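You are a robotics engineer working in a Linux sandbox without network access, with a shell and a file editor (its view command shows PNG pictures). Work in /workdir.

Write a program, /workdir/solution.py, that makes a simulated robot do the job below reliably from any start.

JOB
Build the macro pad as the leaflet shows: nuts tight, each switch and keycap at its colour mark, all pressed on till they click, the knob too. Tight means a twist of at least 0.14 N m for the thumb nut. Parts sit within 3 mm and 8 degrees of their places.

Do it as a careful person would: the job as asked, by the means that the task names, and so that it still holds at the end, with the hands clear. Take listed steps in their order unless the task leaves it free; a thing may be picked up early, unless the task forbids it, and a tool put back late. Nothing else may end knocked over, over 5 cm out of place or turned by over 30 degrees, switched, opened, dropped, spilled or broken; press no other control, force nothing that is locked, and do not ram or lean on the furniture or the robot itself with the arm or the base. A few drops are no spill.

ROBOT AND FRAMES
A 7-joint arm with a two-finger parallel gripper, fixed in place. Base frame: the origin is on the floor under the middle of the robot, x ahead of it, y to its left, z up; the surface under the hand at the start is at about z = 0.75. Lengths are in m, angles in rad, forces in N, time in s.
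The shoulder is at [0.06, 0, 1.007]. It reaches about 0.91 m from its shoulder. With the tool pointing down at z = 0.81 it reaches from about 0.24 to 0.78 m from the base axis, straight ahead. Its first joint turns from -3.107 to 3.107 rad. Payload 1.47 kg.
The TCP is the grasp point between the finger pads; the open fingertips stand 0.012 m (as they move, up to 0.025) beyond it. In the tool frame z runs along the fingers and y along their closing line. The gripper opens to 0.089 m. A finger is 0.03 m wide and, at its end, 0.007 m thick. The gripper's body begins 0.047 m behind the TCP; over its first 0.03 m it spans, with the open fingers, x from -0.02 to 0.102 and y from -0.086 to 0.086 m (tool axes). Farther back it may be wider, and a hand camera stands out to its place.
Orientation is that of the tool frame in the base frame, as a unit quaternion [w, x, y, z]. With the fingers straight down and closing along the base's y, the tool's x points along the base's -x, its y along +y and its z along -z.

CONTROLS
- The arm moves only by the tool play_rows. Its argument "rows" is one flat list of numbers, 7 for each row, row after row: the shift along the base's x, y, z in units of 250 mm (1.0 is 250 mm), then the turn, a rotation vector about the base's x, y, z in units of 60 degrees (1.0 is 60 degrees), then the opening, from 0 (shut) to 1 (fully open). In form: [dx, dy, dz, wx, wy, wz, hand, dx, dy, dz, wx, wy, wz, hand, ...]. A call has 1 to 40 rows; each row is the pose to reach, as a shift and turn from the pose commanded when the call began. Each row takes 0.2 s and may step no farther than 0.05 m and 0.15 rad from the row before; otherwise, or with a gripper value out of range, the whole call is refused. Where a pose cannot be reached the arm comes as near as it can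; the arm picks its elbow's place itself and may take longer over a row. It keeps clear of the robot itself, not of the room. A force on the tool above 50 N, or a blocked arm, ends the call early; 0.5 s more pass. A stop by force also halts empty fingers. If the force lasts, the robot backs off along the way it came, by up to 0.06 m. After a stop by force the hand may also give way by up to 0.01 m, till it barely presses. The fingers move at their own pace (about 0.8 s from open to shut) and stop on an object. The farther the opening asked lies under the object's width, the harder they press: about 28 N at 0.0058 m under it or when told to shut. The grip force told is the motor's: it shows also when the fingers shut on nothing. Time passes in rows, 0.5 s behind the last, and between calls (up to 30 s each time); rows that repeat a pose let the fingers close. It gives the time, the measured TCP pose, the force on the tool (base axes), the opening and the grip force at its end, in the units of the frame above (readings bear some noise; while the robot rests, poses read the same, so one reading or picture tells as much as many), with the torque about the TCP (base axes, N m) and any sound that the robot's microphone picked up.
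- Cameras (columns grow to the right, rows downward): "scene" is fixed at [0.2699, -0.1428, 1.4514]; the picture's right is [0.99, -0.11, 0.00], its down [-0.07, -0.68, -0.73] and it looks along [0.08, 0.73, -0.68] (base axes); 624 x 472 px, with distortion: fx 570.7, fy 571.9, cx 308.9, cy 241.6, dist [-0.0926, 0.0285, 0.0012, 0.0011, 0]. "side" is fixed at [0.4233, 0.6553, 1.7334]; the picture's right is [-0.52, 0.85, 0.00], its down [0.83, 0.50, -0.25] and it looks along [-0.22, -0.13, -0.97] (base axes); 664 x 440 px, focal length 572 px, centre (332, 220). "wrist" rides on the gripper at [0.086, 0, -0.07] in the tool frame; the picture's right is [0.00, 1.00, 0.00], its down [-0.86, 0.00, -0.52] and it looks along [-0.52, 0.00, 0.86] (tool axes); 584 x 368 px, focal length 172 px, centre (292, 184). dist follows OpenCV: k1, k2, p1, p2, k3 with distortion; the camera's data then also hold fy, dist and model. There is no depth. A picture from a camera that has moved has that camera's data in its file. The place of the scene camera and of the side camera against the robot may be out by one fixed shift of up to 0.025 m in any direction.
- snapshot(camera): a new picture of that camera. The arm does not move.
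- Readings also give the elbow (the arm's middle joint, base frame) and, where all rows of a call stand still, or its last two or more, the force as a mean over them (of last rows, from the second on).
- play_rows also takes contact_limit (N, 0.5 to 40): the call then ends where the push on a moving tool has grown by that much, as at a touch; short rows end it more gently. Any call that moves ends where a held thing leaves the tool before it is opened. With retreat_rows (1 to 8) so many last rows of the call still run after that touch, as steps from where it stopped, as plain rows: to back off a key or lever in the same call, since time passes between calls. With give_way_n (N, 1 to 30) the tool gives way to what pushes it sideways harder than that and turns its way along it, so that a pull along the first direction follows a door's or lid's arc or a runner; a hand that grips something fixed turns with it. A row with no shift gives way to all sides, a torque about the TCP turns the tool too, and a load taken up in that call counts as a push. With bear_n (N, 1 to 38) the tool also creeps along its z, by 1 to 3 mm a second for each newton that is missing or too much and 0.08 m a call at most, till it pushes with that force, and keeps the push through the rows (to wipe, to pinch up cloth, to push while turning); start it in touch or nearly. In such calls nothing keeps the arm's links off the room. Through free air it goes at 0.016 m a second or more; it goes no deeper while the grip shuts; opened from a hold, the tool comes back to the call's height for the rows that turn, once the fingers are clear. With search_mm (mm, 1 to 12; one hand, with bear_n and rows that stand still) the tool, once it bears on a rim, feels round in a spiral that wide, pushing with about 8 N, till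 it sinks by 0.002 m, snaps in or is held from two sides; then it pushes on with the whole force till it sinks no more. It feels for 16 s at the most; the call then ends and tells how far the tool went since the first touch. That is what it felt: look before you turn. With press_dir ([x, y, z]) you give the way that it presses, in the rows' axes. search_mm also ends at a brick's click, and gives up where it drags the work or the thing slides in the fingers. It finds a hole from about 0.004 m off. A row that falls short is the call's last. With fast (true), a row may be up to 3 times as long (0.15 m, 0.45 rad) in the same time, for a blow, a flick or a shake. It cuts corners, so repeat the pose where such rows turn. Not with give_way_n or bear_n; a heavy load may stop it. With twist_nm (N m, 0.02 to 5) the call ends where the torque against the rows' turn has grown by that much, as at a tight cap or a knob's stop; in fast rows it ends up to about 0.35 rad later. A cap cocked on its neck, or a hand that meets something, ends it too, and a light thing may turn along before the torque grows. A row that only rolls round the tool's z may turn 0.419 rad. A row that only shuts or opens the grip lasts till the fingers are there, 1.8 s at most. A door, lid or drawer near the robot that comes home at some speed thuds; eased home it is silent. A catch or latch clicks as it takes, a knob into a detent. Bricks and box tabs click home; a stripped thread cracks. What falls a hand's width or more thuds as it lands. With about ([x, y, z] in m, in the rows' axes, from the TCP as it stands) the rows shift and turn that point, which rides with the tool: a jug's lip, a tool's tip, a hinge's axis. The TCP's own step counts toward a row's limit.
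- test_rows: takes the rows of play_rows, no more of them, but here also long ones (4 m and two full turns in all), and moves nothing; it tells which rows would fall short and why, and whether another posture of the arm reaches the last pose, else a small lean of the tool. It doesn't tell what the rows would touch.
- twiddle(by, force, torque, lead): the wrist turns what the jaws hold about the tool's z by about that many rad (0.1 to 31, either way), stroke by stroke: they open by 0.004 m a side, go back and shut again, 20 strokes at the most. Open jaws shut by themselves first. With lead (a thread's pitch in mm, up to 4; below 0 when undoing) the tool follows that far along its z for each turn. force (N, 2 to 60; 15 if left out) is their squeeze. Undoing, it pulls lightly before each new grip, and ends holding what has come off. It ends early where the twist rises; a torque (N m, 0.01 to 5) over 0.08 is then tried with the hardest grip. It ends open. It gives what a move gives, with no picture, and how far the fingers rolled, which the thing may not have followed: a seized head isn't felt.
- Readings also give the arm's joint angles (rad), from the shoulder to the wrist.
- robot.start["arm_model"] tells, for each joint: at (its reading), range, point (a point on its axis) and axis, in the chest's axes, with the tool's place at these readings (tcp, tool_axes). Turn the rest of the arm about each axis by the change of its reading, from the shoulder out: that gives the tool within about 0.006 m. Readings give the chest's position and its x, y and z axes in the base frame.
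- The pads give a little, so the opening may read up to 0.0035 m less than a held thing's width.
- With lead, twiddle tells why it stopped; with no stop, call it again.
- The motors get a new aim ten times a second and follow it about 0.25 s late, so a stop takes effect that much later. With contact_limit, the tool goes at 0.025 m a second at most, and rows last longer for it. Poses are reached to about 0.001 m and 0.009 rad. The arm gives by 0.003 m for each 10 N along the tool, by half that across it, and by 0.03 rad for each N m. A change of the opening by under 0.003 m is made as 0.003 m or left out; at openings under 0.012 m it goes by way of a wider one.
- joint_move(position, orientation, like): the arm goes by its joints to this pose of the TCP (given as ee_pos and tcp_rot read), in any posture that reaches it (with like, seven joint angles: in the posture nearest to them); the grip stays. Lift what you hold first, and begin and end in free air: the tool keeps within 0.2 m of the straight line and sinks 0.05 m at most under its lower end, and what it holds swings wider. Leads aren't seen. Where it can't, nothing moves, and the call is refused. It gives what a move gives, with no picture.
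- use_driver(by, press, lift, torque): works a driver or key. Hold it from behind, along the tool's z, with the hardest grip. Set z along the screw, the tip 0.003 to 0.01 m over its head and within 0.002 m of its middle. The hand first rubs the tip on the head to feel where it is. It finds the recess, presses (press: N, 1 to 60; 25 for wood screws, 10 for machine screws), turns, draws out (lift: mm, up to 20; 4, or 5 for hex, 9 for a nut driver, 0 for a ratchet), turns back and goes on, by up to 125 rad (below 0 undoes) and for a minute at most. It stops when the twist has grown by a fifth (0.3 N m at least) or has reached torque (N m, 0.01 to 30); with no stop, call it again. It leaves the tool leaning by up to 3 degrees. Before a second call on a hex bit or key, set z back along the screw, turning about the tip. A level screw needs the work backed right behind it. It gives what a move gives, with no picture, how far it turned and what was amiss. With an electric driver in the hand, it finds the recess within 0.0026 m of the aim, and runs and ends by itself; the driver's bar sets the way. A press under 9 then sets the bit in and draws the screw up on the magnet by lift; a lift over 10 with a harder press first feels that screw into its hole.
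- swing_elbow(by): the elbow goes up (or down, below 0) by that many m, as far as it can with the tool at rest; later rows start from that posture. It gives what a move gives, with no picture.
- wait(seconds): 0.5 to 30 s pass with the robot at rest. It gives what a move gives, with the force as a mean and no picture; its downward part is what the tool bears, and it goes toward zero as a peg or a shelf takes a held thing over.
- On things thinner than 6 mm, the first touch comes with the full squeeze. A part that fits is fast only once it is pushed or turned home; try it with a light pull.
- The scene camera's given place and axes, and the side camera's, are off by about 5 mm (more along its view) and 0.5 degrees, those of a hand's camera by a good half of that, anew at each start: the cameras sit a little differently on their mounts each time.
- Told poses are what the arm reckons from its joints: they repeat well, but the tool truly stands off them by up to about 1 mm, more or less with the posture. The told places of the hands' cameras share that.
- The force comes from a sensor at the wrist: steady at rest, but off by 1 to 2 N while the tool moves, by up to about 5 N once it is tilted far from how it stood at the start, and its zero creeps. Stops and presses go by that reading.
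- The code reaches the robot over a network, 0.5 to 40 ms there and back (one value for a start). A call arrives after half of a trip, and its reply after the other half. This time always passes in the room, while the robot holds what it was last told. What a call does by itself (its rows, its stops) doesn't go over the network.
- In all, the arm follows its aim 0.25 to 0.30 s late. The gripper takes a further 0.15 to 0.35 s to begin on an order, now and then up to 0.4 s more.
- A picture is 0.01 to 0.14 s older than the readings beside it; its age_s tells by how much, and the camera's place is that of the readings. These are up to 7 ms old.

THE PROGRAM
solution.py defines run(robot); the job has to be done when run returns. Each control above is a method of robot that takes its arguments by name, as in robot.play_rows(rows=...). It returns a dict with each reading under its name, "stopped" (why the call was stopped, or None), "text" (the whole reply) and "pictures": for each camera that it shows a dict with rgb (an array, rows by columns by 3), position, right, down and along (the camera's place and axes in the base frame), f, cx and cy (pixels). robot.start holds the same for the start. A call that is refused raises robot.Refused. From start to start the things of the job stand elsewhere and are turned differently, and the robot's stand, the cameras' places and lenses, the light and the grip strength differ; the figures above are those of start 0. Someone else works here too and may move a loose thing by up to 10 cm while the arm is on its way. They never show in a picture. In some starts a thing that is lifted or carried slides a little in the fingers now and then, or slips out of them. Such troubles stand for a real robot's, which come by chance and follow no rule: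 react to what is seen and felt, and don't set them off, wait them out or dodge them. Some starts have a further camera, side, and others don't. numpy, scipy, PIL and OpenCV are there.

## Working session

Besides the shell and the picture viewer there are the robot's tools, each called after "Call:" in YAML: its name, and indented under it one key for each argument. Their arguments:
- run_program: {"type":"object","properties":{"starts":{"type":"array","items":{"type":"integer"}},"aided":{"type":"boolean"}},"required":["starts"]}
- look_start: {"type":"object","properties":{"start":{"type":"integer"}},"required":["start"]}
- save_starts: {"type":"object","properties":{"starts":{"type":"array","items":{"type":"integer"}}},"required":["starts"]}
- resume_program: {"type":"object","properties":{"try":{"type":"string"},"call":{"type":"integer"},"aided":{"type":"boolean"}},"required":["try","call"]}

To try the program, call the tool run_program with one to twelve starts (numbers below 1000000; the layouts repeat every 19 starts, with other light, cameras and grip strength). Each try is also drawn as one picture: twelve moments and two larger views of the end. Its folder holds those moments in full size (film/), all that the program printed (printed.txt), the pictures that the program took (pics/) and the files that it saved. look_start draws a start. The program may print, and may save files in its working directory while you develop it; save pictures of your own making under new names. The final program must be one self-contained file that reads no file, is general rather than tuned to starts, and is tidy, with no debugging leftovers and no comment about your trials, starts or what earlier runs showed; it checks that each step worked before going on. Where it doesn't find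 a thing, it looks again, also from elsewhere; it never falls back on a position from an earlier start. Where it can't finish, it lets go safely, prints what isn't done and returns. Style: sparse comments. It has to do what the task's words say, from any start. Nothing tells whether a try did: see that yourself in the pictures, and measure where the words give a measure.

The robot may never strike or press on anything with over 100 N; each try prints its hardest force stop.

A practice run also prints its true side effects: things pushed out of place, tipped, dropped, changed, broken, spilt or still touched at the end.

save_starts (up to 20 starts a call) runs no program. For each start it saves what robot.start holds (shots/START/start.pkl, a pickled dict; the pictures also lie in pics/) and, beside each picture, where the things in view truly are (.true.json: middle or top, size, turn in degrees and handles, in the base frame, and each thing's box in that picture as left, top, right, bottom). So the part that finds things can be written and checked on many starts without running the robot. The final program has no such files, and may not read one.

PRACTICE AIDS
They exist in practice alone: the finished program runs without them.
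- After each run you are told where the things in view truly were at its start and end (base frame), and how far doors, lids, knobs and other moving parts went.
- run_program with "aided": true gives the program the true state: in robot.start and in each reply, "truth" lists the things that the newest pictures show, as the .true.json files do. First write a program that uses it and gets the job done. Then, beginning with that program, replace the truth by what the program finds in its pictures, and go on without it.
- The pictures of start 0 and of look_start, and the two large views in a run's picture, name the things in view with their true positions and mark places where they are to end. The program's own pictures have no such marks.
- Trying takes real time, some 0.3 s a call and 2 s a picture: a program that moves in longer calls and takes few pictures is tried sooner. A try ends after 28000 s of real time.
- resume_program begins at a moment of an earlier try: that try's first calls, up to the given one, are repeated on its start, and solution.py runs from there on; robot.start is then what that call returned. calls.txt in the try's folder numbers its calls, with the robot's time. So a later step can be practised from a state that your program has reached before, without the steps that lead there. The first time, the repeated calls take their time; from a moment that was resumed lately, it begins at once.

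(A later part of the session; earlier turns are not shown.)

```bash
cd /workdir; cat src/c_fit.py src/f_grasp.py
```

```text
# ---------------------------------------------------------------- fitting edge models to pictures

class Shape:
    """Points along a solid's edges, with the edge direction and the two faces that meet there.
    Outline points weigh 1, creases `crease`; `rim` marks the outline of the coloured body."""

    FIELDS = ("points", "along", "face_a", "face_b", "length", "crease", "rim")

    def __init__(self, rows):
        self.rows = rows
        for name, column in zip(self.FIELDS, zip(*rows)):
            setattr(self, name, np.array(column, np.float32))
        self.depth_a = (self.points * self.face_a).sum(1)
        self.depth_b = (self.points * self.face_b).sum(1)

    def __add__(self, other):
        return Shape(self.rows + other.rows)

    def lowered(self, by):
        return Shape([(row[0] - by * UP, *row[1:]) for row in self.rows])

    def crosswise(self):
        return Shape([row for row in self.rows if abs(row[1][0]) < 0.7])

    def seen(self, view, R, p):
        """For a batch of poses: pixel, image normal and weight of each point, and whether it is outline."""
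        R, p = np.asarray(R, np.float32), np.asarray(p, np.float32)
        offset = p - view.camera.p.astype(np.float32)
        eye = -np.einsum("hji,hj->hi", R, offset)
        a, b = eye @ self.face_a.T > self.depth_a, eye @ self.face_b.T > self.depth_b
        camera = view.camera.R.astype(np.float32)
        into = (camera.T @ R).transpose(1, 0, 2)
        X = into @ self.points.T + (offset @ camera).T[..., None]
        T = into @ self.along.T
        depth = np.maximum(X[2], 0.01)
        x, y = X[0] / depth, X[1] / depth
        tx, ty = T[0] - x * T[2], T[1] - y * T[2]
        size = np.sqrt(tx * tx + ty * ty) + 1e-6
        uv = np.stack([x, y], -1) * np.float32(view.f[0]) + view.centre.astype(np.float32)
        outline = a ^ b
        weight = (outline + (a & b) * self.crease) * self.length * np.minimum(size, 1) * (X[2] > 0.02)
        return uv, np.stack([ty / size, -tx / size], -1), weight, outline


def edge_rows(start, end, face_a, face_b, spacing, crease, rim):
    length = np.linalg.norm(end - start)
    n = max(1, round(length / spacing))
    return [(start + (end - start) * (i + 0.5) / n, (end - start) / length, face_a, face_b, length / n / MM, crease, rim) for i in range(n)]


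def rect(x, y, z, at=(0, 0)):
    return (np.array([(-x, -y, 2 * z), (x, -y, 2 * z), (x, y, 2 * z), (-x, y, 2 * z)]) / 2 + (*at, 0)) * MM


def circle(diameter, z, at=(0, 0), sides=20):
    return np.array([level(2 * np.pi * i / sides) * diameter / 2 + (*at, z) for i in range(sides)]) * MM


def cross(length, width, z):
    arm = np.array([(length, -width, 2 * z), (length, width, 2 * z), (width, width, 2 * z)]) / 2 * MM
    return np.concatenate([arm @ turn(UP * np.pi / 2 * i).T for i in range(4)])


def loft(rings, spacing, crease=0.0, rim=0.0, hole=False, foot=True):
    """A solid (or a hole) through level rings, from the bottom up."""
    spacing, k, rows = spacing * MM, len(rings[0]), []
    walls = [unit(np.cross(np.roll(low, -1, 0) - low, high - low)) * (-1 if hole else 1) for low, high in zip(rings, rings[1:])]
    faces = [np.tile(-UP, (k, 1))] + walls + [np.tile(UP, (k, 1))]
    for j, ring in enumerate(rings):
        for i in range(k):
            if j or foot:
                rows += edge_rows(ring[i], ring[(i + 1) % k], faces[j][i], faces[j + 1][i], spacing, crease, rim)
            if j and not hole and rings[j][0, 2] - rings[j - 1][0, 2] > 2.5 * MM:
                rows += edge_rows(rings[j - 1][i], ring[i], faces[j][i - 1], faces[j][i], spacing, crease * (k == 4) / 2, rim)
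    return Shape(rows)


def decal(ring, spacing, face=UP):
    return Shape([row for a, b in zip(ring, np.roll(ring, -1, 0)) for row in edge_rows(a, b, face, 0 * face, spacing * MM, 0, 0)])


CHANNELS = np.array([(0.33, 0.34, 0.33), (0.6, -0.6, 0), (0.35, 0.35, -0.7)], np.float32)
FAINT = 0.02


def gradients(view, blur):
    image = cv2.GaussianBlur(view.rgb @ CHANNELS.T, (0, 0), blur)
    gx, gy = (cv2.Sobel(image, -1, *order, ksize=1, scale=0.5) for order in ((1, 0), (0, 1)))
    return gx, gy, cv2.GaussianBlur(image[..., 0], (0, 0), 5)[..., None] + 30


def edge_field(view, blur):
    """Edge direction (as a double angle), its length rising to 1 with the contrast."""
    if ("field", blur) not in view.cache:
        gx, gy, light = gradients(view, max(0.7, blur * 0.6))
        tensor = np.dstack([(gx * gx).sum(2), (gy * gy).sum(2), (gx * gy).sum(2)]) / light ** 2
        xx, yy, xy = cv2.GaussianBlur(tensor, (0, 0), blur * 0.7).transpose(2, 0, 1)
        power = xx + yy
        peak = cv2.dilate(power, np.ones((2 * int(blur + 1) + 1,) * 2))
        view.cache["field", blur] = np.dstack([xx - yy, 2 * xy]) / (np.sqrt(power * peak) + (FAINT / blur) ** 2)[..., None]
    return view.cache["field", blur]


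def agreement(shape, views, R, p, blur=1.0, colour=None):
    """How well each pose of a batch explains the pictures: about 0 for chance, near 1 for a fit."""
    total, weights, wanted = np.zeros((3, len(p)))
    tint, rims = np.zeros((2, len(p)))
    for view in views:
        uv, normal, weight, outline = shape.seen(view, R, p)
        wanted += weight.sum(1)
        weight = weight * lookup(view.free, uv)
        field = lookup(edge_field(view, blur), uv)
        nx, ny = normal[..., 0], normal[..., 1]
        total += (weight * (field[..., 0] * (nx * nx - ny * ny) + field[..., 1] * 2 * nx * ny)).sum(1)
        weights += weight.sum(1)
        if colour:
            outward = uv - view.project(p)[:, None].astype(np.float32)
            step = normal * (np.sign((outward * normal).sum(-1)) * (1.2 + 0.6 * blur))[..., None]
            share, rim = colour_share(view, colour), weight * outline * shape.rim
            tint += (rim * (lookup(share, uv - step) - lookup(share, uv + step))).sum(1)
            rims += rim.sum(1)
    cover = np.minimum(1, weights / np.maximum(0.3 * wanted, 1e-6))
    edges = total / np.maximum(weights, 1e-6)
    return cover * ((edges + tint / np.maximum(rims, 1e-6)) / 2 if colour else edges)


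def score(shape, views, pose, colour=None):
    return float(agreement(shape, views, pose.R[None], pose.p[None], colour=colour)[0])


def evolve(shape, views, R, p, spread, colour=None, allowed=None, axes=np.eye(3), rounds=8, keep=24, brood=10):
    """Random search from the given poses. `spread` is the first step along and about `axes`."""
    rng = np.random.default_rng(0)
    for i in range(rounds + 1):
        blur = 2.0 if i < rounds / 2 else 1.0
        scores = np.concatenate([agreement(shape, views, R[j:j + 500], p[j:j + 500], blur, colour) for j in range(0, len(p), 500)])
        if allowed:
            scores = scores - allowed(R, p)
        best = np.argsort(-scores)[:keep if i < rounds - 2 else keep // 3]
        if i == rounds:
            return [Pose(R[j], p[j]) for j in best]
        R, p = np.repeat(R[best], brood, 0), np.repeat(p[best], brood, 0)
        steps = rng.normal(size=(len(p), 6)) * spread * 0.8 ** i * rng.uniform(0.2, 1, (len(p), 1))
        steps[::brood] = 0
        R, p = turn(steps[:, 3:] @ axes.T) @ R, p + steps[:, :3] @ axes.T


def edge_offsets(shape, view, pose, reach):
    """For each visible model point: where it is, its image normal, how far off the picture's edge lies, and a weight."""
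    uv, normal, weight, _ = (a[0] for a in shape.seen(view, pose.R[None], pose.p[None]))
    use = (weight > 0) & (lookup(view.free, uv + 2 * normal) > 0.99) & (lookup(view.free, uv - 2 * normal) > 0.99)
    if use.sum() < 3:
        return np.zeros((0, 3)), np.zeros((0, 2)), np.zeros(0), np.zeros(0)
    uv, normal, weight = uv[use], normal[use], weight[use]
    offsets = np.arange(-reach - 0.5, reach + 0.6, 0.5, dtype=np.float32)
    if "gradients" not in view.cache:
        view.cache["gradients"] = gradients(view, 0.6)
    gx, gy, light = view.cache["gradients"]
    slope = 0
    for aside in (-1, 0, 1):
        at = (uv + aside * normal[:, ::-1] * (1, -1))[:, None] + offsets[:, None] * normal[:, None]
        at = at.astype(np.float32)
        slope = slope + sum(cv2.remap(g, at, None, cv2.INTER_CUBIC) * normal[:, i, None, None] for i, g in enumerate((gx, gy))) / 3
    strength = np.linalg.norm(slope, axis=2) / lookup(light, uv)
    mid = strength[:, 1:-1]
    peaks = mid * (mid >= strength[:, :-2]) * (mid >= strength[:, 2:]) * np.exp(-0.5 * (offsets[1:-1] / reach) ** 2)
    i, k = np.arange(len(uv)), peaks.argmax(1) + 1
    left, top, right = strength[i, k - 1], strength[i, k], strength[i, k + 1]
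    offset = offsets[k] + 0.25 * (left - right) / np.minimum(left - 2 * top + right, -1e-6)
    weight = weight * (peaks.max(1) > 0) * top ** 2 / (top ** 2 + (1.5 * FAINT) ** 2)
    return pose.at(shape.points[use]), normal, np.clip(offset, -reach - 1, reach + 1), weight


def refine(shape, views, pose, freedom, axes=np.eye(3), reaches=(3, 2, 2, 1.5, 1.5)):
    """Least-squares fit to the edges. `freedom` is the prior spread along and about `axes`."""
    freedom, moved = np.asarray(freedom, float), np.zeros(6)
    for reach in reaches:
        rows, targets, weights = [], [], []
        for view in views:
            X, normal, offset, weight = edge_offsets(shape, view, pose, reach)
            flows = [np.broadcast_to(a, X.shape) for a in axes.T] + [np.cross(a, X - pose.p) for a in axes.T]
            here = view.project(X)
            rows.append(np.array([((view.project(X + 1e-5 * f) - here) * normal).sum(1) / 1e-5 for f in flows]).T * freedom)
            targets.append(offset)
            weights.append(weight)
        J, y, w = np.concatenate(rows), np.concatenate(targets), np.concatenate(weights)
        step = np.zeros(6)
        for width in (reach, reach / 2, reach / 3):
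            robust = w / (1 + ((y - J @ step) / width) ** 2) ** 2
            step = np.linalg.solve((J.T * robust) @ J + np.eye(6), (J.T * robust) @ y - moved)
        moved += step
        step = step * freedom
        pose = Pose(turn(axes @ step[3:]) @ pose.R, pose.p + axes @ step[:3])
    return pose


FREE = np.array([0.01, 0.01, 0.01, 0.3, 0.3, 0.3])
FLAT = FREE * (1, 1, 0, 0, 0, 1)

COLOURS = ("red", "orange", "yellow", "green", "blue", "purple")
# hue, its tolerance, and the saturation at which a pixel begins to count and counts fully
TINTS = {"red": (3, 11, 0.2, 0.45), "orange": (24, 7, 0.48, 0.66), "yellow": (47, 9, 0.25, 0.5), "green": (127, 22, 0.12, 0.3),
         "blue": (220, 20, 0.17, 0.38), "purple": (273, 22, 0.15, 0.33), "brass": (40, 8, 0.4, 0.62), "board": (143, 18, 0.12, 0.3)}


def colour_share(view, colour):
    if colour not in view.cache:
        if "hsv" not in view.cache:
            view.cache["hsv"] = hue_sat(cv2.GaussianBlur(view.rgb, (0, 0), 0.6))
        hue, sat, value = view.cache["hsv"]
        centre, width, low, high = TINTS[colour]
        share = ramp(abs(wrap(hue - centre, 360)), width * 1.2, width * 0.5) * ramp(sat, low, high) * ramp(value, 15, 30)
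        view.cache[colour] = share.astype(np.float32)
    return view.cache[colour]


# ---------------------------------------------------------------- choosing a grasp

UPRIGHT, TOPPLED = np.radians(4.5), np.radians(38)
# how far the finger's back stands from its pad, at which height over the tip
FINGER_STEPS = np.array([(10, 7.3), (12.3, 7.3), (15, 14.8), (18, 22), (21, 22), (24, 37), (2, 7), (2, 15), (2, 24), (2, 37)]) * MM
BODY = box_corners((-0.02, 0.04, 0.102), np.linspace(-0.086, 0.086, 7), (-0.047,))
WRIST = np.concatenate([circle(diameter, -back, sides=72) for diameter, back in ((90, 100), (200, 210), (242, 247), (200, 285))])


def fingertips(opening, width):
    """The fingers' ends, over their way from `opening` to `width`."""
    ys = np.linspace(width / 2 + 0.5 * MM, opening / 2 + FINGER_THICK, 4)
    return box_corners(np.linspace(-1, 1, 9) * FINGER_HALF, np.r_[-ys, ys], (tip_depth(width),))


def hand_points(opening, width):
    steps = [box_corners(np.linspace(-1, 1, 9) * FINGER_HALF, (-opening / 2 - out, opening / 2 + out), (tip_depth(opening) - up,))
             for out, up in FINGER_STEPS]
    return np.concatenate([fingertips(opening, width), *steps, BODY])


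def clear_of_backdrop(mat, tool):
    """The leaflet and other things stand behind the mat."""
    body = mat.local(tool.at(BODY))
    return bool((body[:, 1] < MAT_SIZE[1] / 2 + 0.07 + 0.7 * body[:, 2]).all())


class Grasp:
    """The fingers close on `faces` (two point sets) round `middle`, which lies `offset` along the tool's x.
    The fingertips reach `depth` under the middle, measured along `up`. With `ready` it is fit for building in."""

    def __init__(self, R, middle, faces, up, depth, offset, ready, cost):
        self.faces, self.ready, self.cost = faces, ready, cost + 8 * (not ready)
        self.width = float(np.ptp(np.concatenate(faces) @ R[:, 1]))
        lean = up @ R
        past = (depth - lean[0] * offset - abs(lean[0]) * FINGER_HALF - abs(lean[1]) * self.width / 2) / -lean[2]
        self.tool = Pose(R, middle - R @ (offset, 0, tip_depth(self.width) - past))
        self.opening, self.unloaded = self.width + 10 * MM, None

    def hold(self, tool):
        """How well the pads cover both faces, from 0 to 1."""
        return min(self.cover(tip_depth(self.width) - p[:, 2], abs(p[:, 0]) < FINGER_HALF) for p in map(tool.local, self.faces))

    def cover(self, depths, between_pads):
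        return float(np.mean(ramp(depths, 0, 3 * MM) * between_pads))

    def fit_among(self, tight, roomy):
        """Draws the hand back till it is clear of the things round it, and returns the whole cost."""
        options = []
        for room, cost in ((10 * MM, 0), (6 * MM, 0.7)):
            tool, hand = self.tool, hand_points(self.width + room, self.width)
            for _ in range(3):
                tool = tool.shifted(tool.R[:, 2] * min(0, tight.gap(tool.at(hand)) - 0.3 * MM) / -tool.R[2, 2])
            hold = self.hold(tool)
            if hold > 0.2 and tight.gap(tool.at(hand)) > 0 and reachable(tool) and clear_of_backdrop(tight.mat, tool):
                cost += 6 * max(0, 0.7 - hold) + 8 * (hold < 0.3) + 1.5 * (roomy.gap(tool.at(hand)) < -MM)
                cost += ramp(spare_reach(tool), 0.03, 0) + ramp(abs(wrist_roll(tool)), 1.8, MAX_ROLL)
                options.append((self.cost + cost, tool, self.width + room))
        cost, self.tool, self.opening = min(options, key=lambda option: option[0], default=(np.inf, self.tool, self.opening))
        return cost


class EdgeGrasp(Grasp):
    """The faces are a layer's top edges. Level fingertips ride over a thin edge; their corners catch it."""

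    def cover(self, depths, between_pads):
        depths = depths[between_pads]
        cornered = np.ptp(depths) > 6 * MM and depths.max() > 0.6 * MM
        return max(float(ramp(depths, 2.5 * MM, 5 * MM).mean()), 0.35 * cornered)


def squared(kind, R):
    """A part's turn in the tool frame, once the pads have set it straight."""
    sides = R.T if kind.square else [R[:, 2], unit(EY - R[:, 2] * R[1, 2])]
    side = max(sides, key=lambda side: abs(side[1]))
    return swing(side * np.sign(side[1]), EY) @ R


def part_grasps(kind, pose, wanted):
    """Grasps of a small part. `wanted` is the pitch and offset with which it can be built in."""
    points, axis, upright, inverted = pose.at(kind.shape.points), pose.R[:, 2], pose.tilt < UPRIGHT, pose.tilt > 2.4
    normals = [n for n in pose.R.T if abs(n[2]) < 0.72] if kind.square else [level(a + heading(axis)) for a in np.radians(range(0, 180, 15))]
    for normal in normals:
        across = level(heading(normal))
        along = points @ across
        faces = [points[along < along.min() + 1.2 * MM], points[along > along.max() - 1.2 * MM]]
        middle = pose.p + across * ((along.min() + along.max()) / 2 - pose.p @ across)
        slant = abs(normal[2]) if kind.square else min(abs(across @ axis), np.linalg.norm(np.cross(across, axis)))
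        depth = kind.height / 2 - kind.floor if upright else pose.p[2] - points[:, 2].min() - 0.5 * MM
        for yaw in heading(across) + np.array([0.5, -0.5]) * np.pi:
            rights = inverted or level(yaw) @ level(heading(axis)) > 0.7
            for pitch, offset in {wanted, *((p, o * MM) for p in (-0.3 * inverted, 0, 0.15, 0.3, 0.5) for o in (0, -8, 8))}:
                cost = (2 + 3 * inverted) * pitch + 8 * slant + 3 * (pose.tilt > TOPPLED and not (rights and offset < 0)) + 30 * abs(offset)
                yield Grasp(pointing_down(yaw, pitch), middle, faces, UP, depth, offset, upright and (pitch, offset) == wanted, cost)


def layer_grasps(layer, pose, missed):
    """After a miss the fingertips' corners are preferred, as something unseen may lie under the layer."""
    aslant = abs(pose.R[2, 1])
    for y, width in layer.strips:
        for x in np.array([0, 15, -15, 30, -30, 45, -45, 65, -65]) * MM:
            faces = [pose.at(box_corners(x + np.linspace(-30, 30, 61) * MM, (y + s * width / 2,), (layer.thickness,))) for s in (-1, 1)]
            for yaw in (0, np.pi):
                for pitch in np.radians([0, 8, 16, 24, 32]):
                    cost = 40 * abs(x) + 3 * pitch + 1.5 * (width < WIDTH) + 4 * (missed and pitch < 0.2) + (yaw == 0)
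                    middle = pose.at((x, y, 0))
                    yield EdgeGrasp(pose.R @ pointing_down(yaw, pitch), middle, faces, pose.R[:, 2], 3.5 * MM, 0, abs(x) < 0.05, cost)
                    if aslant > 0.1:
                        yield EdgeGrasp(pointing_down(pose.yaw + yaw, pitch), middle, faces, UP, 3.5 * MM + aslant * width / 2, 0, False, cost + 2)
    if layer is BOARD:
        shaft = pose.at(box_corners((SHAFT * MM,), (0,), np.linspace(9, 18, 10) * MM))
        for yaw in np.radians(range(0, 360, 15)):
            faces = [shaft + s * 3 * MM * level(pose.yaw + yaw + np.pi / 2) for s in (-1, 1)]
            for pitch in np.radians([0, 15, 25, 35, 45]):
                cost = 2 * pitch + 2 * abs(np.cos(yaw))
                yield Grasp(pointing_down(pose.yaw + yaw, pitch), shaft[5], faces, UP, 8 * MM, -12 * MM * np.sin(pitch), False, cost)


def best_grasp(grasps, tight, roomy, failed):
    best, lowest = None, np.inf
    for grasp in sorted(grasps, key=lambda grasp: grasp.cost):
        if grasp.cost > lowest:
            break
        cost = grasp.fit_among(tight, roomy)
        cost += 4 * sum(np.linalg.norm(tool.p - grasp.tool.p) < 0.02 and abs(tool.R[:, 1] @ grasp.tool.R[:, 1]) > 0.9 for tool in failed)
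        if cost < lowest:
            best, lowest = grasp, cost
    return best
```

```bash
cd /workdir; cat src/f_arm.py src/g_eyes.py; grep -n "\.shape" src/h_bench.py src/i_job.py | cut -c1-60 | wc -l
```

```text
# ---------------------------------------------------------------- arm

SHOULDER = np.array([0.06, 0.0, 1.007])
ARM_LENGTH, WRIST_DROP, WRIST_OFFSET = 0.6488, 0.247, 0.0756
SPARE = 5 * MM
FULL_OPEN = 0.089
MAX_ROLL = np.radians(155)


def azimuth(p):
    return heading(p - SHOULDER)


def tool_yaw(R):
    return heading(swing(R[:, 2], -UP) @ R[:, 0])


def wrist_roll(pose):
    return wrap(tool_yaw(pose.R) - azimuth(pose.p))


def spare_reach(pose):
    z = pose.R[:, 2]
    to_wrist = pose.p - WRIST_DROP * z - SHOULDER
    sideways = np.linalg.norm(to_wrist - z * (to_wrist @ z))
    return ARM_LENGTH - float(np.hypot(to_wrist @ z, sideways - WRIST_OFFSET))


def reachable(pose):
    return SPARE < spare_reach(pose) < 0.5 and abs(wrist_roll(pose)) < MAX_ROLL


def within_reach(pose, spare=SPARE / 2):
    """The pose, drawn toward the robot as far as the reach demands."""
    while spare_reach(pose) < spare:
        pose = pose.shifted(-MM * level(azimuth(pose.p)))
    return pose


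def between(a, b, step, turn_step=0.13):
    """Poses from a to b; the wrist rolls the way that keeps it off its stop."""
    roll = wrist_roll(b) - wrist_roll(a) + wrap(azimuth(b.p) - azimuth(a.p))
    first, last = (rotvec(pointing_down(tool_yaw(pose.R)).T @ pose.R) for pose in (a, b))
    n = int(max(1, np.ceil(np.linalg.norm(b.p - a.p) / step), np.ceil((abs(roll) + np.linalg.norm(last - first)) / turn_step)))
    return [Pose(pointing_down(tool_yaw(a.R) + t * roll) @ turn((1 - t) * first + t * last), (1 - t) * a.p + t * b.p)
            for t in np.arange(1, n + 1) / n]


class Slipped(Exception):
    pass


class Arm:
    """Moves to absolute poses. `aim` is the commanded pose, `pose` the measured one, `holding` the width of the load."""

    def __init__(self, robot):
        self.robot, self.snapped, self.holding = robot, False, 0
        self.read(robot.start)
        self.aim, self.grip = self.pose, self.opening

    def read(self, reply):
        w, x, y, z = reply["tcp_rot"]
        self.pose = Pose(Rotation.from_quat([x, y, z, w]).as_matrix(), reply["ee_pos"])
        self.opening = reply["opening"]
        self.force, self.torque = np.array(reply["contact_force"]), np.array(reply["torque"])
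        self.stopped, self.joints = reply["stopped"] or "", reply["joint angles"]
        self.snapped |= any(line.startswith("heard") and ("snap" in line or "click" in line) for line in reply["text"].splitlines())
        if self.holding and ("left the tool" in self.stopped or self.opening < 0.55 * self.grip + 0.45 * self.holding):
            self.aim, self.holding = self.pose, 0
            raise Slipped

    def play(self, poses, grip=None, **options):
        """Runs the poses as rows. False if the call was stopped."""
        self.grip = self.grip if grip is None else grip
        hand = float(np.clip(self.grip / FULL_OPEN, 0, 1))
        while poses:
            turns = [rotvec(pose.R @ self.aim.R.T) for pose in poses[:40]]
            n = next((i for i, w in enumerate(turns) if i and np.linalg.norm(w) > 2.7), len(turns))
            rows = [[*(pose.p - self.aim.p) / 0.25, *w / (np.pi / 3), hand] for pose, w in zip(poses[:n], turns)]
            self.read(self.robot.play_rows(rows=[float(v) for row in rows for v in row], **options))
            if self.stopped:
                nearest = min([self.aim] + poses[:n], key=lambda pose: self.distance(pose))
                way = unit(poses[n - 1].p - self.aim.p)
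                self.aim = nearest.shifted(way * (way @ (self.pose.p - nearest.p)))
                if self.distance(self.aim) > 0.003:
                    self.aim = self.pose
                return False
            self.aim, poses = poses[n - 1], poses[n:]
        if "bear_n" in options or "give_way_n" in options or self.distance(self.aim) > 0.006:
            self.aim = self.pose
        return True

    def distance(self, pose):
        return np.linalg.norm(pose.p - self.pose.p) + 0.1 * np.linalg.norm(rotvec(pose.R @ self.pose.R.T))

    def move(self, *targets, step=0.005, grip=None, rest=0, **options):
        poses = [self.aim]
        for target in targets:
            poses += between(poses[-1], target, step)
        poses = [within_reach(pose) for pose in poses[1:]]
        return self.play(poses + poses[-1:] * rest, grip, **options)

    def shift(self, by, **options):
        return self.move(self.aim.shifted(by), **options)

    def fly(self, *targets, step=0.03, grip=None, rest=1):
        """A move through free air, after which the aim is drawn toward the reading."""
        done = self.move(*targets, step=step, grip=grip, rest=rest)
        slip = rotvec(self.pose.R @ self.aim.R.T)
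        self.aim = Pose(turn(0.3 * slip) @ self.aim.R, self.aim.p + 0.3 * (self.pose.p - self.aim.p))
        return done

    def settle(self, target):
        """Takes out what is left between the reading and the target."""
        for _ in range(2):
            miss, twist = target.p - self.pose.p, rotvec(target.R @ self.pose.R.T)
            if np.linalg.norm(miss[:2]) + 0.1 * abs(twist[2]) < 0.5 * MM or self.distance(target) > 0.01 or self.stopped:
                return
            self.play([Pose(turn(twist) @ self.aim.R, self.aim.p + miss)] * 2)

    def set_grip(self, width):
        self.holding = 0
        self.play([self.aim], width)

    def bear(self, force, rows=6, **options):
        self.play([self.aim] * rows, bear_n=force, **options)

    def unwind(self, pose):
        """Goes to the pose in the plain elbow-up posture."""
        like = [azimuth(pose.p), 0.3, 0.0, 1.8, 0.0, 1.1, -wrist_roll(pose)]
        x, y, z, w = Rotation.from_matrix(pose.R).as_quat()
        with suppress(self.robot.Refused):
            self.read(self.robot.joint_move(position=pose.p.tolist(), orientation=[float(v) for v in (w, x, y, z)], like=[float(v) for v in like]))
            self.aim = self.pose
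        self.fly(pose)


# ---------------------------------------------------------------- looking round

DESK_HEIGHT = 0.75
TRAVEL = 0.048


class Stuck(Exception):
    pass


class Station:
    """The arm and its camera at the mat. `load` is the thing in the fingers and `held` its pose in the tool frame."""

    def __init__(self, robot):
        self.robot, self.arm = robot, Arm(robot)
        self.mount, self.gain = Pose(np.eye(3), np.zeros(3)), np.ones(3)
        self.mat = self.load = self.held = None

    def adopt(self, view, masked=True):
        view.camera, view.rgb, view.cache = view.told @ self.mount, (view.raw * self.gain).astype(np.float32), {}
        view.free[2:-2, 2:-2] = 1
        if masked:
            view.hide_gripper()
        return view

    def look(self, masked=True):
        return self.adopt(View(self.robot.snapshot(camera="wrist")["pictures"]["wrist"], self.arm.opening), masked)

    def spread(self, opening):
        return self.arm.grip if self.arm.holding else opening

    def lowest_points(self):
        points = hand_points(0.02, 0.02)
        return np.r_[points, self.held.at(self.load.kind.hull)] if self.arm.holding else points

    def aloft(self, tool):
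        """The pose, raised till the hand and its load pass over everything on the mat."""
        return tool.shifted(UP * max(0, self.mat.p[2] + TRAVEL - tool.at(self.lowest_points())[:, 2].min()))

    def rise(self):
        top = self.aloft(self.arm.aim)
        if top.p[2] > self.arm.aim.p[2] + 2 * MM:
            self.arm.fly(top, step=0.012, rest=0)

    def straighten(self):
        """Near the robot the upper arm twists away, and a steep lean flips the wrist. Both later run a joint onto its stop."""
        arm = self.arm
        if abs(arm.joints[2]) > 1.0 or (arm.joints[5] < 0 and not arm.holding):
            x, y, _ = self.mat.local(arm.aim.p)
            clear = within_reach(Pose(arm.aim.R, self.mat.at((x, min(y, -0.02), 0.18))), 0.03)
            note("twisted", np.array(arm.joints))
            arm.fly(clear)
            arm.unwind(clear if arm.holding else within_reach(Pose(pointing_down(tool_yaw(clear.R)), clear.p), 0.03))
            note("untwisted", np.array(arm.joints))

    def go(self, *targets, grip=None):
        """Up, across and down to the last target. False if something was met."""
        self.rise()
        self.straighten()
        tops = [self.aloft(target) for target in targets]
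        if not self.arm.fly(*tops, grip=grip):
            note("fly stopped", self.arm.stopped)
            return False
        return tops[-1].p[2] < targets[-1].p[2] + MM or self.arm.move(targets[-1], contact_limit=5, rest=1)

    def over(self, point, yaw, height=0.0, pitch=0.0):
        """The tool pose that puts the camera straight over a point."""
        R = pointing_down(yaw, pitch)
        return self.aloft(Pose(R, (*(point - R @ CAMERA_IN_TOOL.p)[:2], self.mat.p[2] + height)))

    def sweep(self, height=0.135, y=-0.02):
        """Pictures of the whole mat, going out with the camera one way and coming back with it the other way."""
        views = []
        for yaw, stops in ((np.pi, (0.2, 0.06, -0.08, -0.22, -0.36)), (0, (-0.2, -0.06, 0.08, 0.22, 0.36))):
            for x in stops:
                self.go(self.over(self.mat.at((x, y, 0)), self.mat.yaw + yaw, height), grip=self.spread(FULL_OPEN))
                views.append(self.look())
        return views

    def inspect(self, point, variant=0):
        """Two close pictures of a place. The hand leans out toward a far one."""
        out, views = azimuth(point), []
        aside, beyond = ((0.027, 0.02), (0.035, -0.01), (0.02, 0.035), (0.04, 0.01))[variant % 4]
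        for side in (1, -1) if wrist_roll(self.arm.aim) > 0 else (-1, 1):
            for roll, pitch in ((0.9, 0), (0.6, 0.25), (0.45, 0.5)):
                eye = point + aside * side * level(out + np.pi / 2) + (beyond - 0.1 * pitch) * level(out)
                tool = self.over(eye, out + side * roll, pitch=pitch)
                if spare_reach(tool) > 0:
                    break
            while not clear_of_backdrop(self.mat, tool):
                tool = tool.shifted(0.01 * (UP - self.mat.R[:, 1]))
            self.go(tool, grip=self.spread(0.05))
            views.append(self.look())
        return views

    def tune_camera(self, views):
        """Takes the camera's true mount and colour cast from pictures of the mat and of the fingers."""
        fingers = []
        for opening in (FULL_OPEN, 0.04):
            self.arm.fly(self.over(self.mat.at((0.22, -0.03, 0)), self.mat.yaw, 0.09), grip=opening, rest=4)
            fingers.append(self.look(masked=False))
        self.mount = calibrate(views, fingers, self.mat.shifted(-3 * MM * UP))
        patch = plane_grid(self.mat, (-0.05, 0.3), (-0.1, 0.04), 4 * MM)
        self.gain = self.gain * 100 / np.median(np.concatenate([rgb[seen] for rgb, seen in (view.from_above(patch) for view in views)]), 0)
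        return [self.adopt(view) for view in views]

    def get_bearings(self):
        """Finds the mat and returns pictures of it."""
        start = self.robot.start["pictures"]
        views = [self.adopt(View(start["wrist"], self.arm.opening))]
        for _ in range(3):
            self.mat = find_mat([View(start["scene"])] + views, DESK_HEIGHT + MAT_SIZE[2])
            note("mat", self.mat)
            self.arm.unwind(within_reach(self.over(self.mat.at((0.1, -0.02, 0)), self.mat.yaw + np.pi, 0.24)))
            views = self.tune_camera(self.sweep())
            self.mat = fit_mat(views, self.mat)
            note("mat", self.mat, score(MAT_OUTLINE, views, self.mat), self.mount)
            if score(MAT_OUTLINE, views, self.mat) > 0.35:
                return views
        raise Stuck("the mat isn't found")


14
```

```bash
cd /workdir; cat dev/sol.sh dev/sum.sh dev/out.sh dev/k1.py; ls dev; cat dev/harness.py 2>/dev/null | head -120
```

```text
cd /workdir; python3 dev/build.py
printf "import sys; sys.path.insert(0,'/workdir/dev')\nfrom harness import *\ndef run(robot):\n    drive(robot$1)\n" > solution.py
# compact summary of a batch: bash dev/sum.sh 033
for d in /workdir/runs/$1_*; do echo "== $(basename $d) $(tail -2 $d/out.txt | tr '\n' ' ' | cut -c1-110) $(grep -c Traceback $d/printed.txt)tb"
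 python3 - $d <<'P'
import sys,re,collections
L=open(sys.argv[1]+'/out.txt').read().splitlines(); A=collections.OrderedDict(); ev=[]
for l in L:
    if l.startswith('--'):
        n=l[3:].split(' call ')[0]; A.setdefault(n,[]).append(l.split(' call ')[1].split()[0])
    m=re.match(r'(\d+)/\d+ (SLIPPED|search [a-z]|find pad|missed|no grasp|twin|held fast|snagged|fly stopped|twisted|missing \[\')',l)
    if m: ev.append(m.group(1)+':'+m.group(2).replace(' ','_'))
print('   ',' '.join(f"{n.replace(' ','_')}@{','.join(c)}" for n,c in A.items() if len(c)>1+(n=='thumb nut')),'|',' '.join(ev[:30]),'| tries',sum(' try ' in l for l in L))
P
done
d=${1:-$(ls -d /workdir/runs/* | tail -1)}; cut -c1-${2:-200} $d/out.txt; grep -A22 Traceback $d/printed.txt | tail -12
from data import *
from harness import *
def views_of(run,ck):
    job,n=restore(f'/workdir/runs/{run}/ck_{ck}.pkl'); L,V=load(f'/workdir/runs/{run}')
    return job,[job.adopt(v) for v in V]
if __name__=='__main__':
    ims=[]
    for run,ck,ids,c in (('032_start13',627,(109,110,111,112),(.5577,.3404,.764)),('032_start18',826,(138,139,140,141),(.6195,.3663,.7647)),('032_start2',906,(164,165,166,167),(.404,.235,.764))):
        job,V=views_of(run,ck)
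        for i in ids:
            cc=c if i!=ids[-1] else V[i].tool.at((0,0,0.018))
            ims.append(crop(V[i],cc,half=45,S=4,gamma=0.55))
    mont(ims,'/workdir/v/m.png',4,1.0,list(range(12)))
__pycache__
arm0.py
ba0.py
build.py
cal.pkl
data.py
dimfit.py
exp.py
final.py
harness.py
inv.pkl
j1.py
j2.py
k1.py
k2.py
k3.py
k4.py
k5.py
last.py
m1.py
mont.py
out.sh
pad.py
rec.py
ref.pkl
sl.py
sol.sh
st.py
sub.py
sum.sh
t1.py
t10.py
t11.py
t12.py
t2.py
t3.py
t4.py
t5.py
t6.py
t7.py
t8.py
t9.py
t_all.py
t_cal.py
t_fing.py
t_ref.py
t_small.py
vw.py
x1.py
x2.py
x3.py
x4.py
y1.py
y2.py
y3.py
y4.py
y5.py
z1.py
z2.py
z3.py
z4.py
z5.py
z6.py
import sys,pickle,os,time; sys.path.insert(0,'/workdir/dev')
import pad
from pad import *
from rec import Rec
np.set_printoptions(precision=2,suppress=True,linewidth=170)
def mm(a): return np.round(np.asarray(a)*1000,1)
def vec(a): return '['+' '.join(f'{v:g}' for v in a)+']'
def show(p): return vec(mm(p.p))+f'y{np.degrees(p.yaw):.1f}'+'t'+vec(np.degrees(rotvec(swing(UP*np.sign(p.R[2,2]+1e-9),p.R[:,2])))[:2].round(1))+('v' if p.R[2,2]<0 else '')
def fmt(a):
    if isinstance(a,Pose): return show(a)
    if isinstance(a,np.ndarray): return vec(mm(a))+'mm' if abs(a).max()<0.05 else vec(a.round(1))
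    if isinstance(a,(float,np.floating)): return f'{a*1000:.1f}m' if abs(a)<0.1 else f'{a:.2f}'
    return str(a)[:70]
KINDS={k.name:k for k in [BOARD,SPACER,PLATE,NUT,KNOB,*KEYCAPS.values(),*SWITCHES.values()]}
class P(pickle.Pickler):
    def persistent_id(s,o): return o.name if isinstance(o,(Kind,Layer)) else ('robot' if isinstance(o,Rec) else None)
def checkpoint(job,name): P(open(f'ck_{name}.pkl','wb')).dump((job,job.robot.n))
def restore(path,robot=None):
    class U(pickle.Unpickler):
        def persistent_load(s,i): return robot if i=='robot' else KINDS[i]
    return U(open(path,'rb')).load()
def begin(robot):
    sys.stdout=open('out.txt','w',buffering=1); r=Rec(robot)
    pad.NOTE[0]=lambda *a:print(f'{r.n}/{r.pics}',*map(fmt,a)); return r
def drive(robot,resume=None,until=99,hook=None):
    robot=begin(robot); t0=time.time()
    old=Job.attempt
    def attempt(job,thing):
        checkpoint(job,robot.n); print('--',thing.kind.name,'call',robot.n,f'{time.time()-t0:.0f}s'); return old(job,thing)
    Job.attempt=attempt
    try:
        if resume: job,robot.n=restore('/workdir/runs/'+resume,robot)
        else: job=Job(robot)
        for t in job.things: t.__dict__.setdefault("tries",0)
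        if hook: hook(job)
        try:
            if not resume: job.survey(); job.measure_base()
            for t in job.things[:until]:
                if not t.built: job.build_in(t)
            print('ALL DONE')
        except (Stuck,robot.Refused) as e: print('STUCK',e)
        job.withdraw(); print('end',robot.n,f'{time.time()-t0:.0f}s')
    finally: Job.attempt=old; robot.save()
def drop(job,thing,p0,pitch,height):
    """dev: lets a part fall, tipped"""
    job.locate(thing); g=job.choose_grasp(thing,(p0,0))
    if not job.take(thing,g): return
    job.rise(); p=thing.pose.p.copy(); p[2]=job.mat.p[2]+height; R=pointing_down(azimuth(p),pitch)
    job.go(Pose(R,p-R@job.held.p+0.02*UP)); job.arm.move(Pose(R,p-R@job.held.p),rest=2,contact_limit=5)
    thing.pose=job.arm.pose@job.held; job.arm.set_grip(0.05); job.arm.play([job.arm.aim]*5); job.arm.shift(0.04*UP)
    thing.pose=thing.pose.shifted(-UP*job.relief(thing).gap(thing.pose.at(thing.kind.hull))); print('DROPPED',thing.kind.name,show(thing.pose))
def topple(*specs):
    def hook(job):
        for i,p0,pitch,h in specs: drop(job,job.things[i],p0,pitch,h)
        checkpoint(job,job.robot.n); print('CK',job.robot.n)
    return hook
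def only(*keep):
    def hook(job): job.things=[t for i,t in enumerate(job.things) if t.built or i in keep]
    return hook
def invert(*ids):
    def hook(job):
        for i in ids:
            t=job.things[i]; drop(job,t,-0.3,1.25,0.0175); job.locate(t); print('LYING',show(t.pose))
            true=t.pose
            if t.kind is NUT and true.R[:,2]@level(azimuth(true.p))>0: true=Pose(true.R@turn(EX*np.pi),true.p)
            n=min(true.R.T[:2],key=lambda a:abs(a[2])) if t.kind.square else unit(np.cross(true.R[:,2],UP))
            t.pose=Pose(turn(n*np.pi)@true.R,true.p)
            if job.take(t,job.choose_grasp(t)): job.measure_load=lambda v:True; job.set_down(); del job.measure_load
            print('INVERTED',t.kind.name)
        checkpoint(job,job.robot.n); print('CK',job.robot.n)
    return hook
def lose_base(job):
    old=job.measure_base
    def mb():
        old(); del job.measure_base; job.put_base(job.base.shifted(job.mat.R[:,0]*0.05-job.mat.R[:,1]*0.03)); job.bases=[job.base]*2; print('BASE LOST')
    job.measure_base=mb
def remeasure(job):
    old=job.build_in
    def bi(t):
        del job.build_in; old(t); keep=job.base,job.bases; job.measure_base(); print('DIFF',*[show(a.inverse()@b) for a,b in zip(keep[1],job.bases)]); job.put_base(keep[0]); job.bases=keep[1]
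        job.__dict__['build_in']=bi
    global checkpoint
    checkpoint=lambda *a:None
    job.build_in=bi
```

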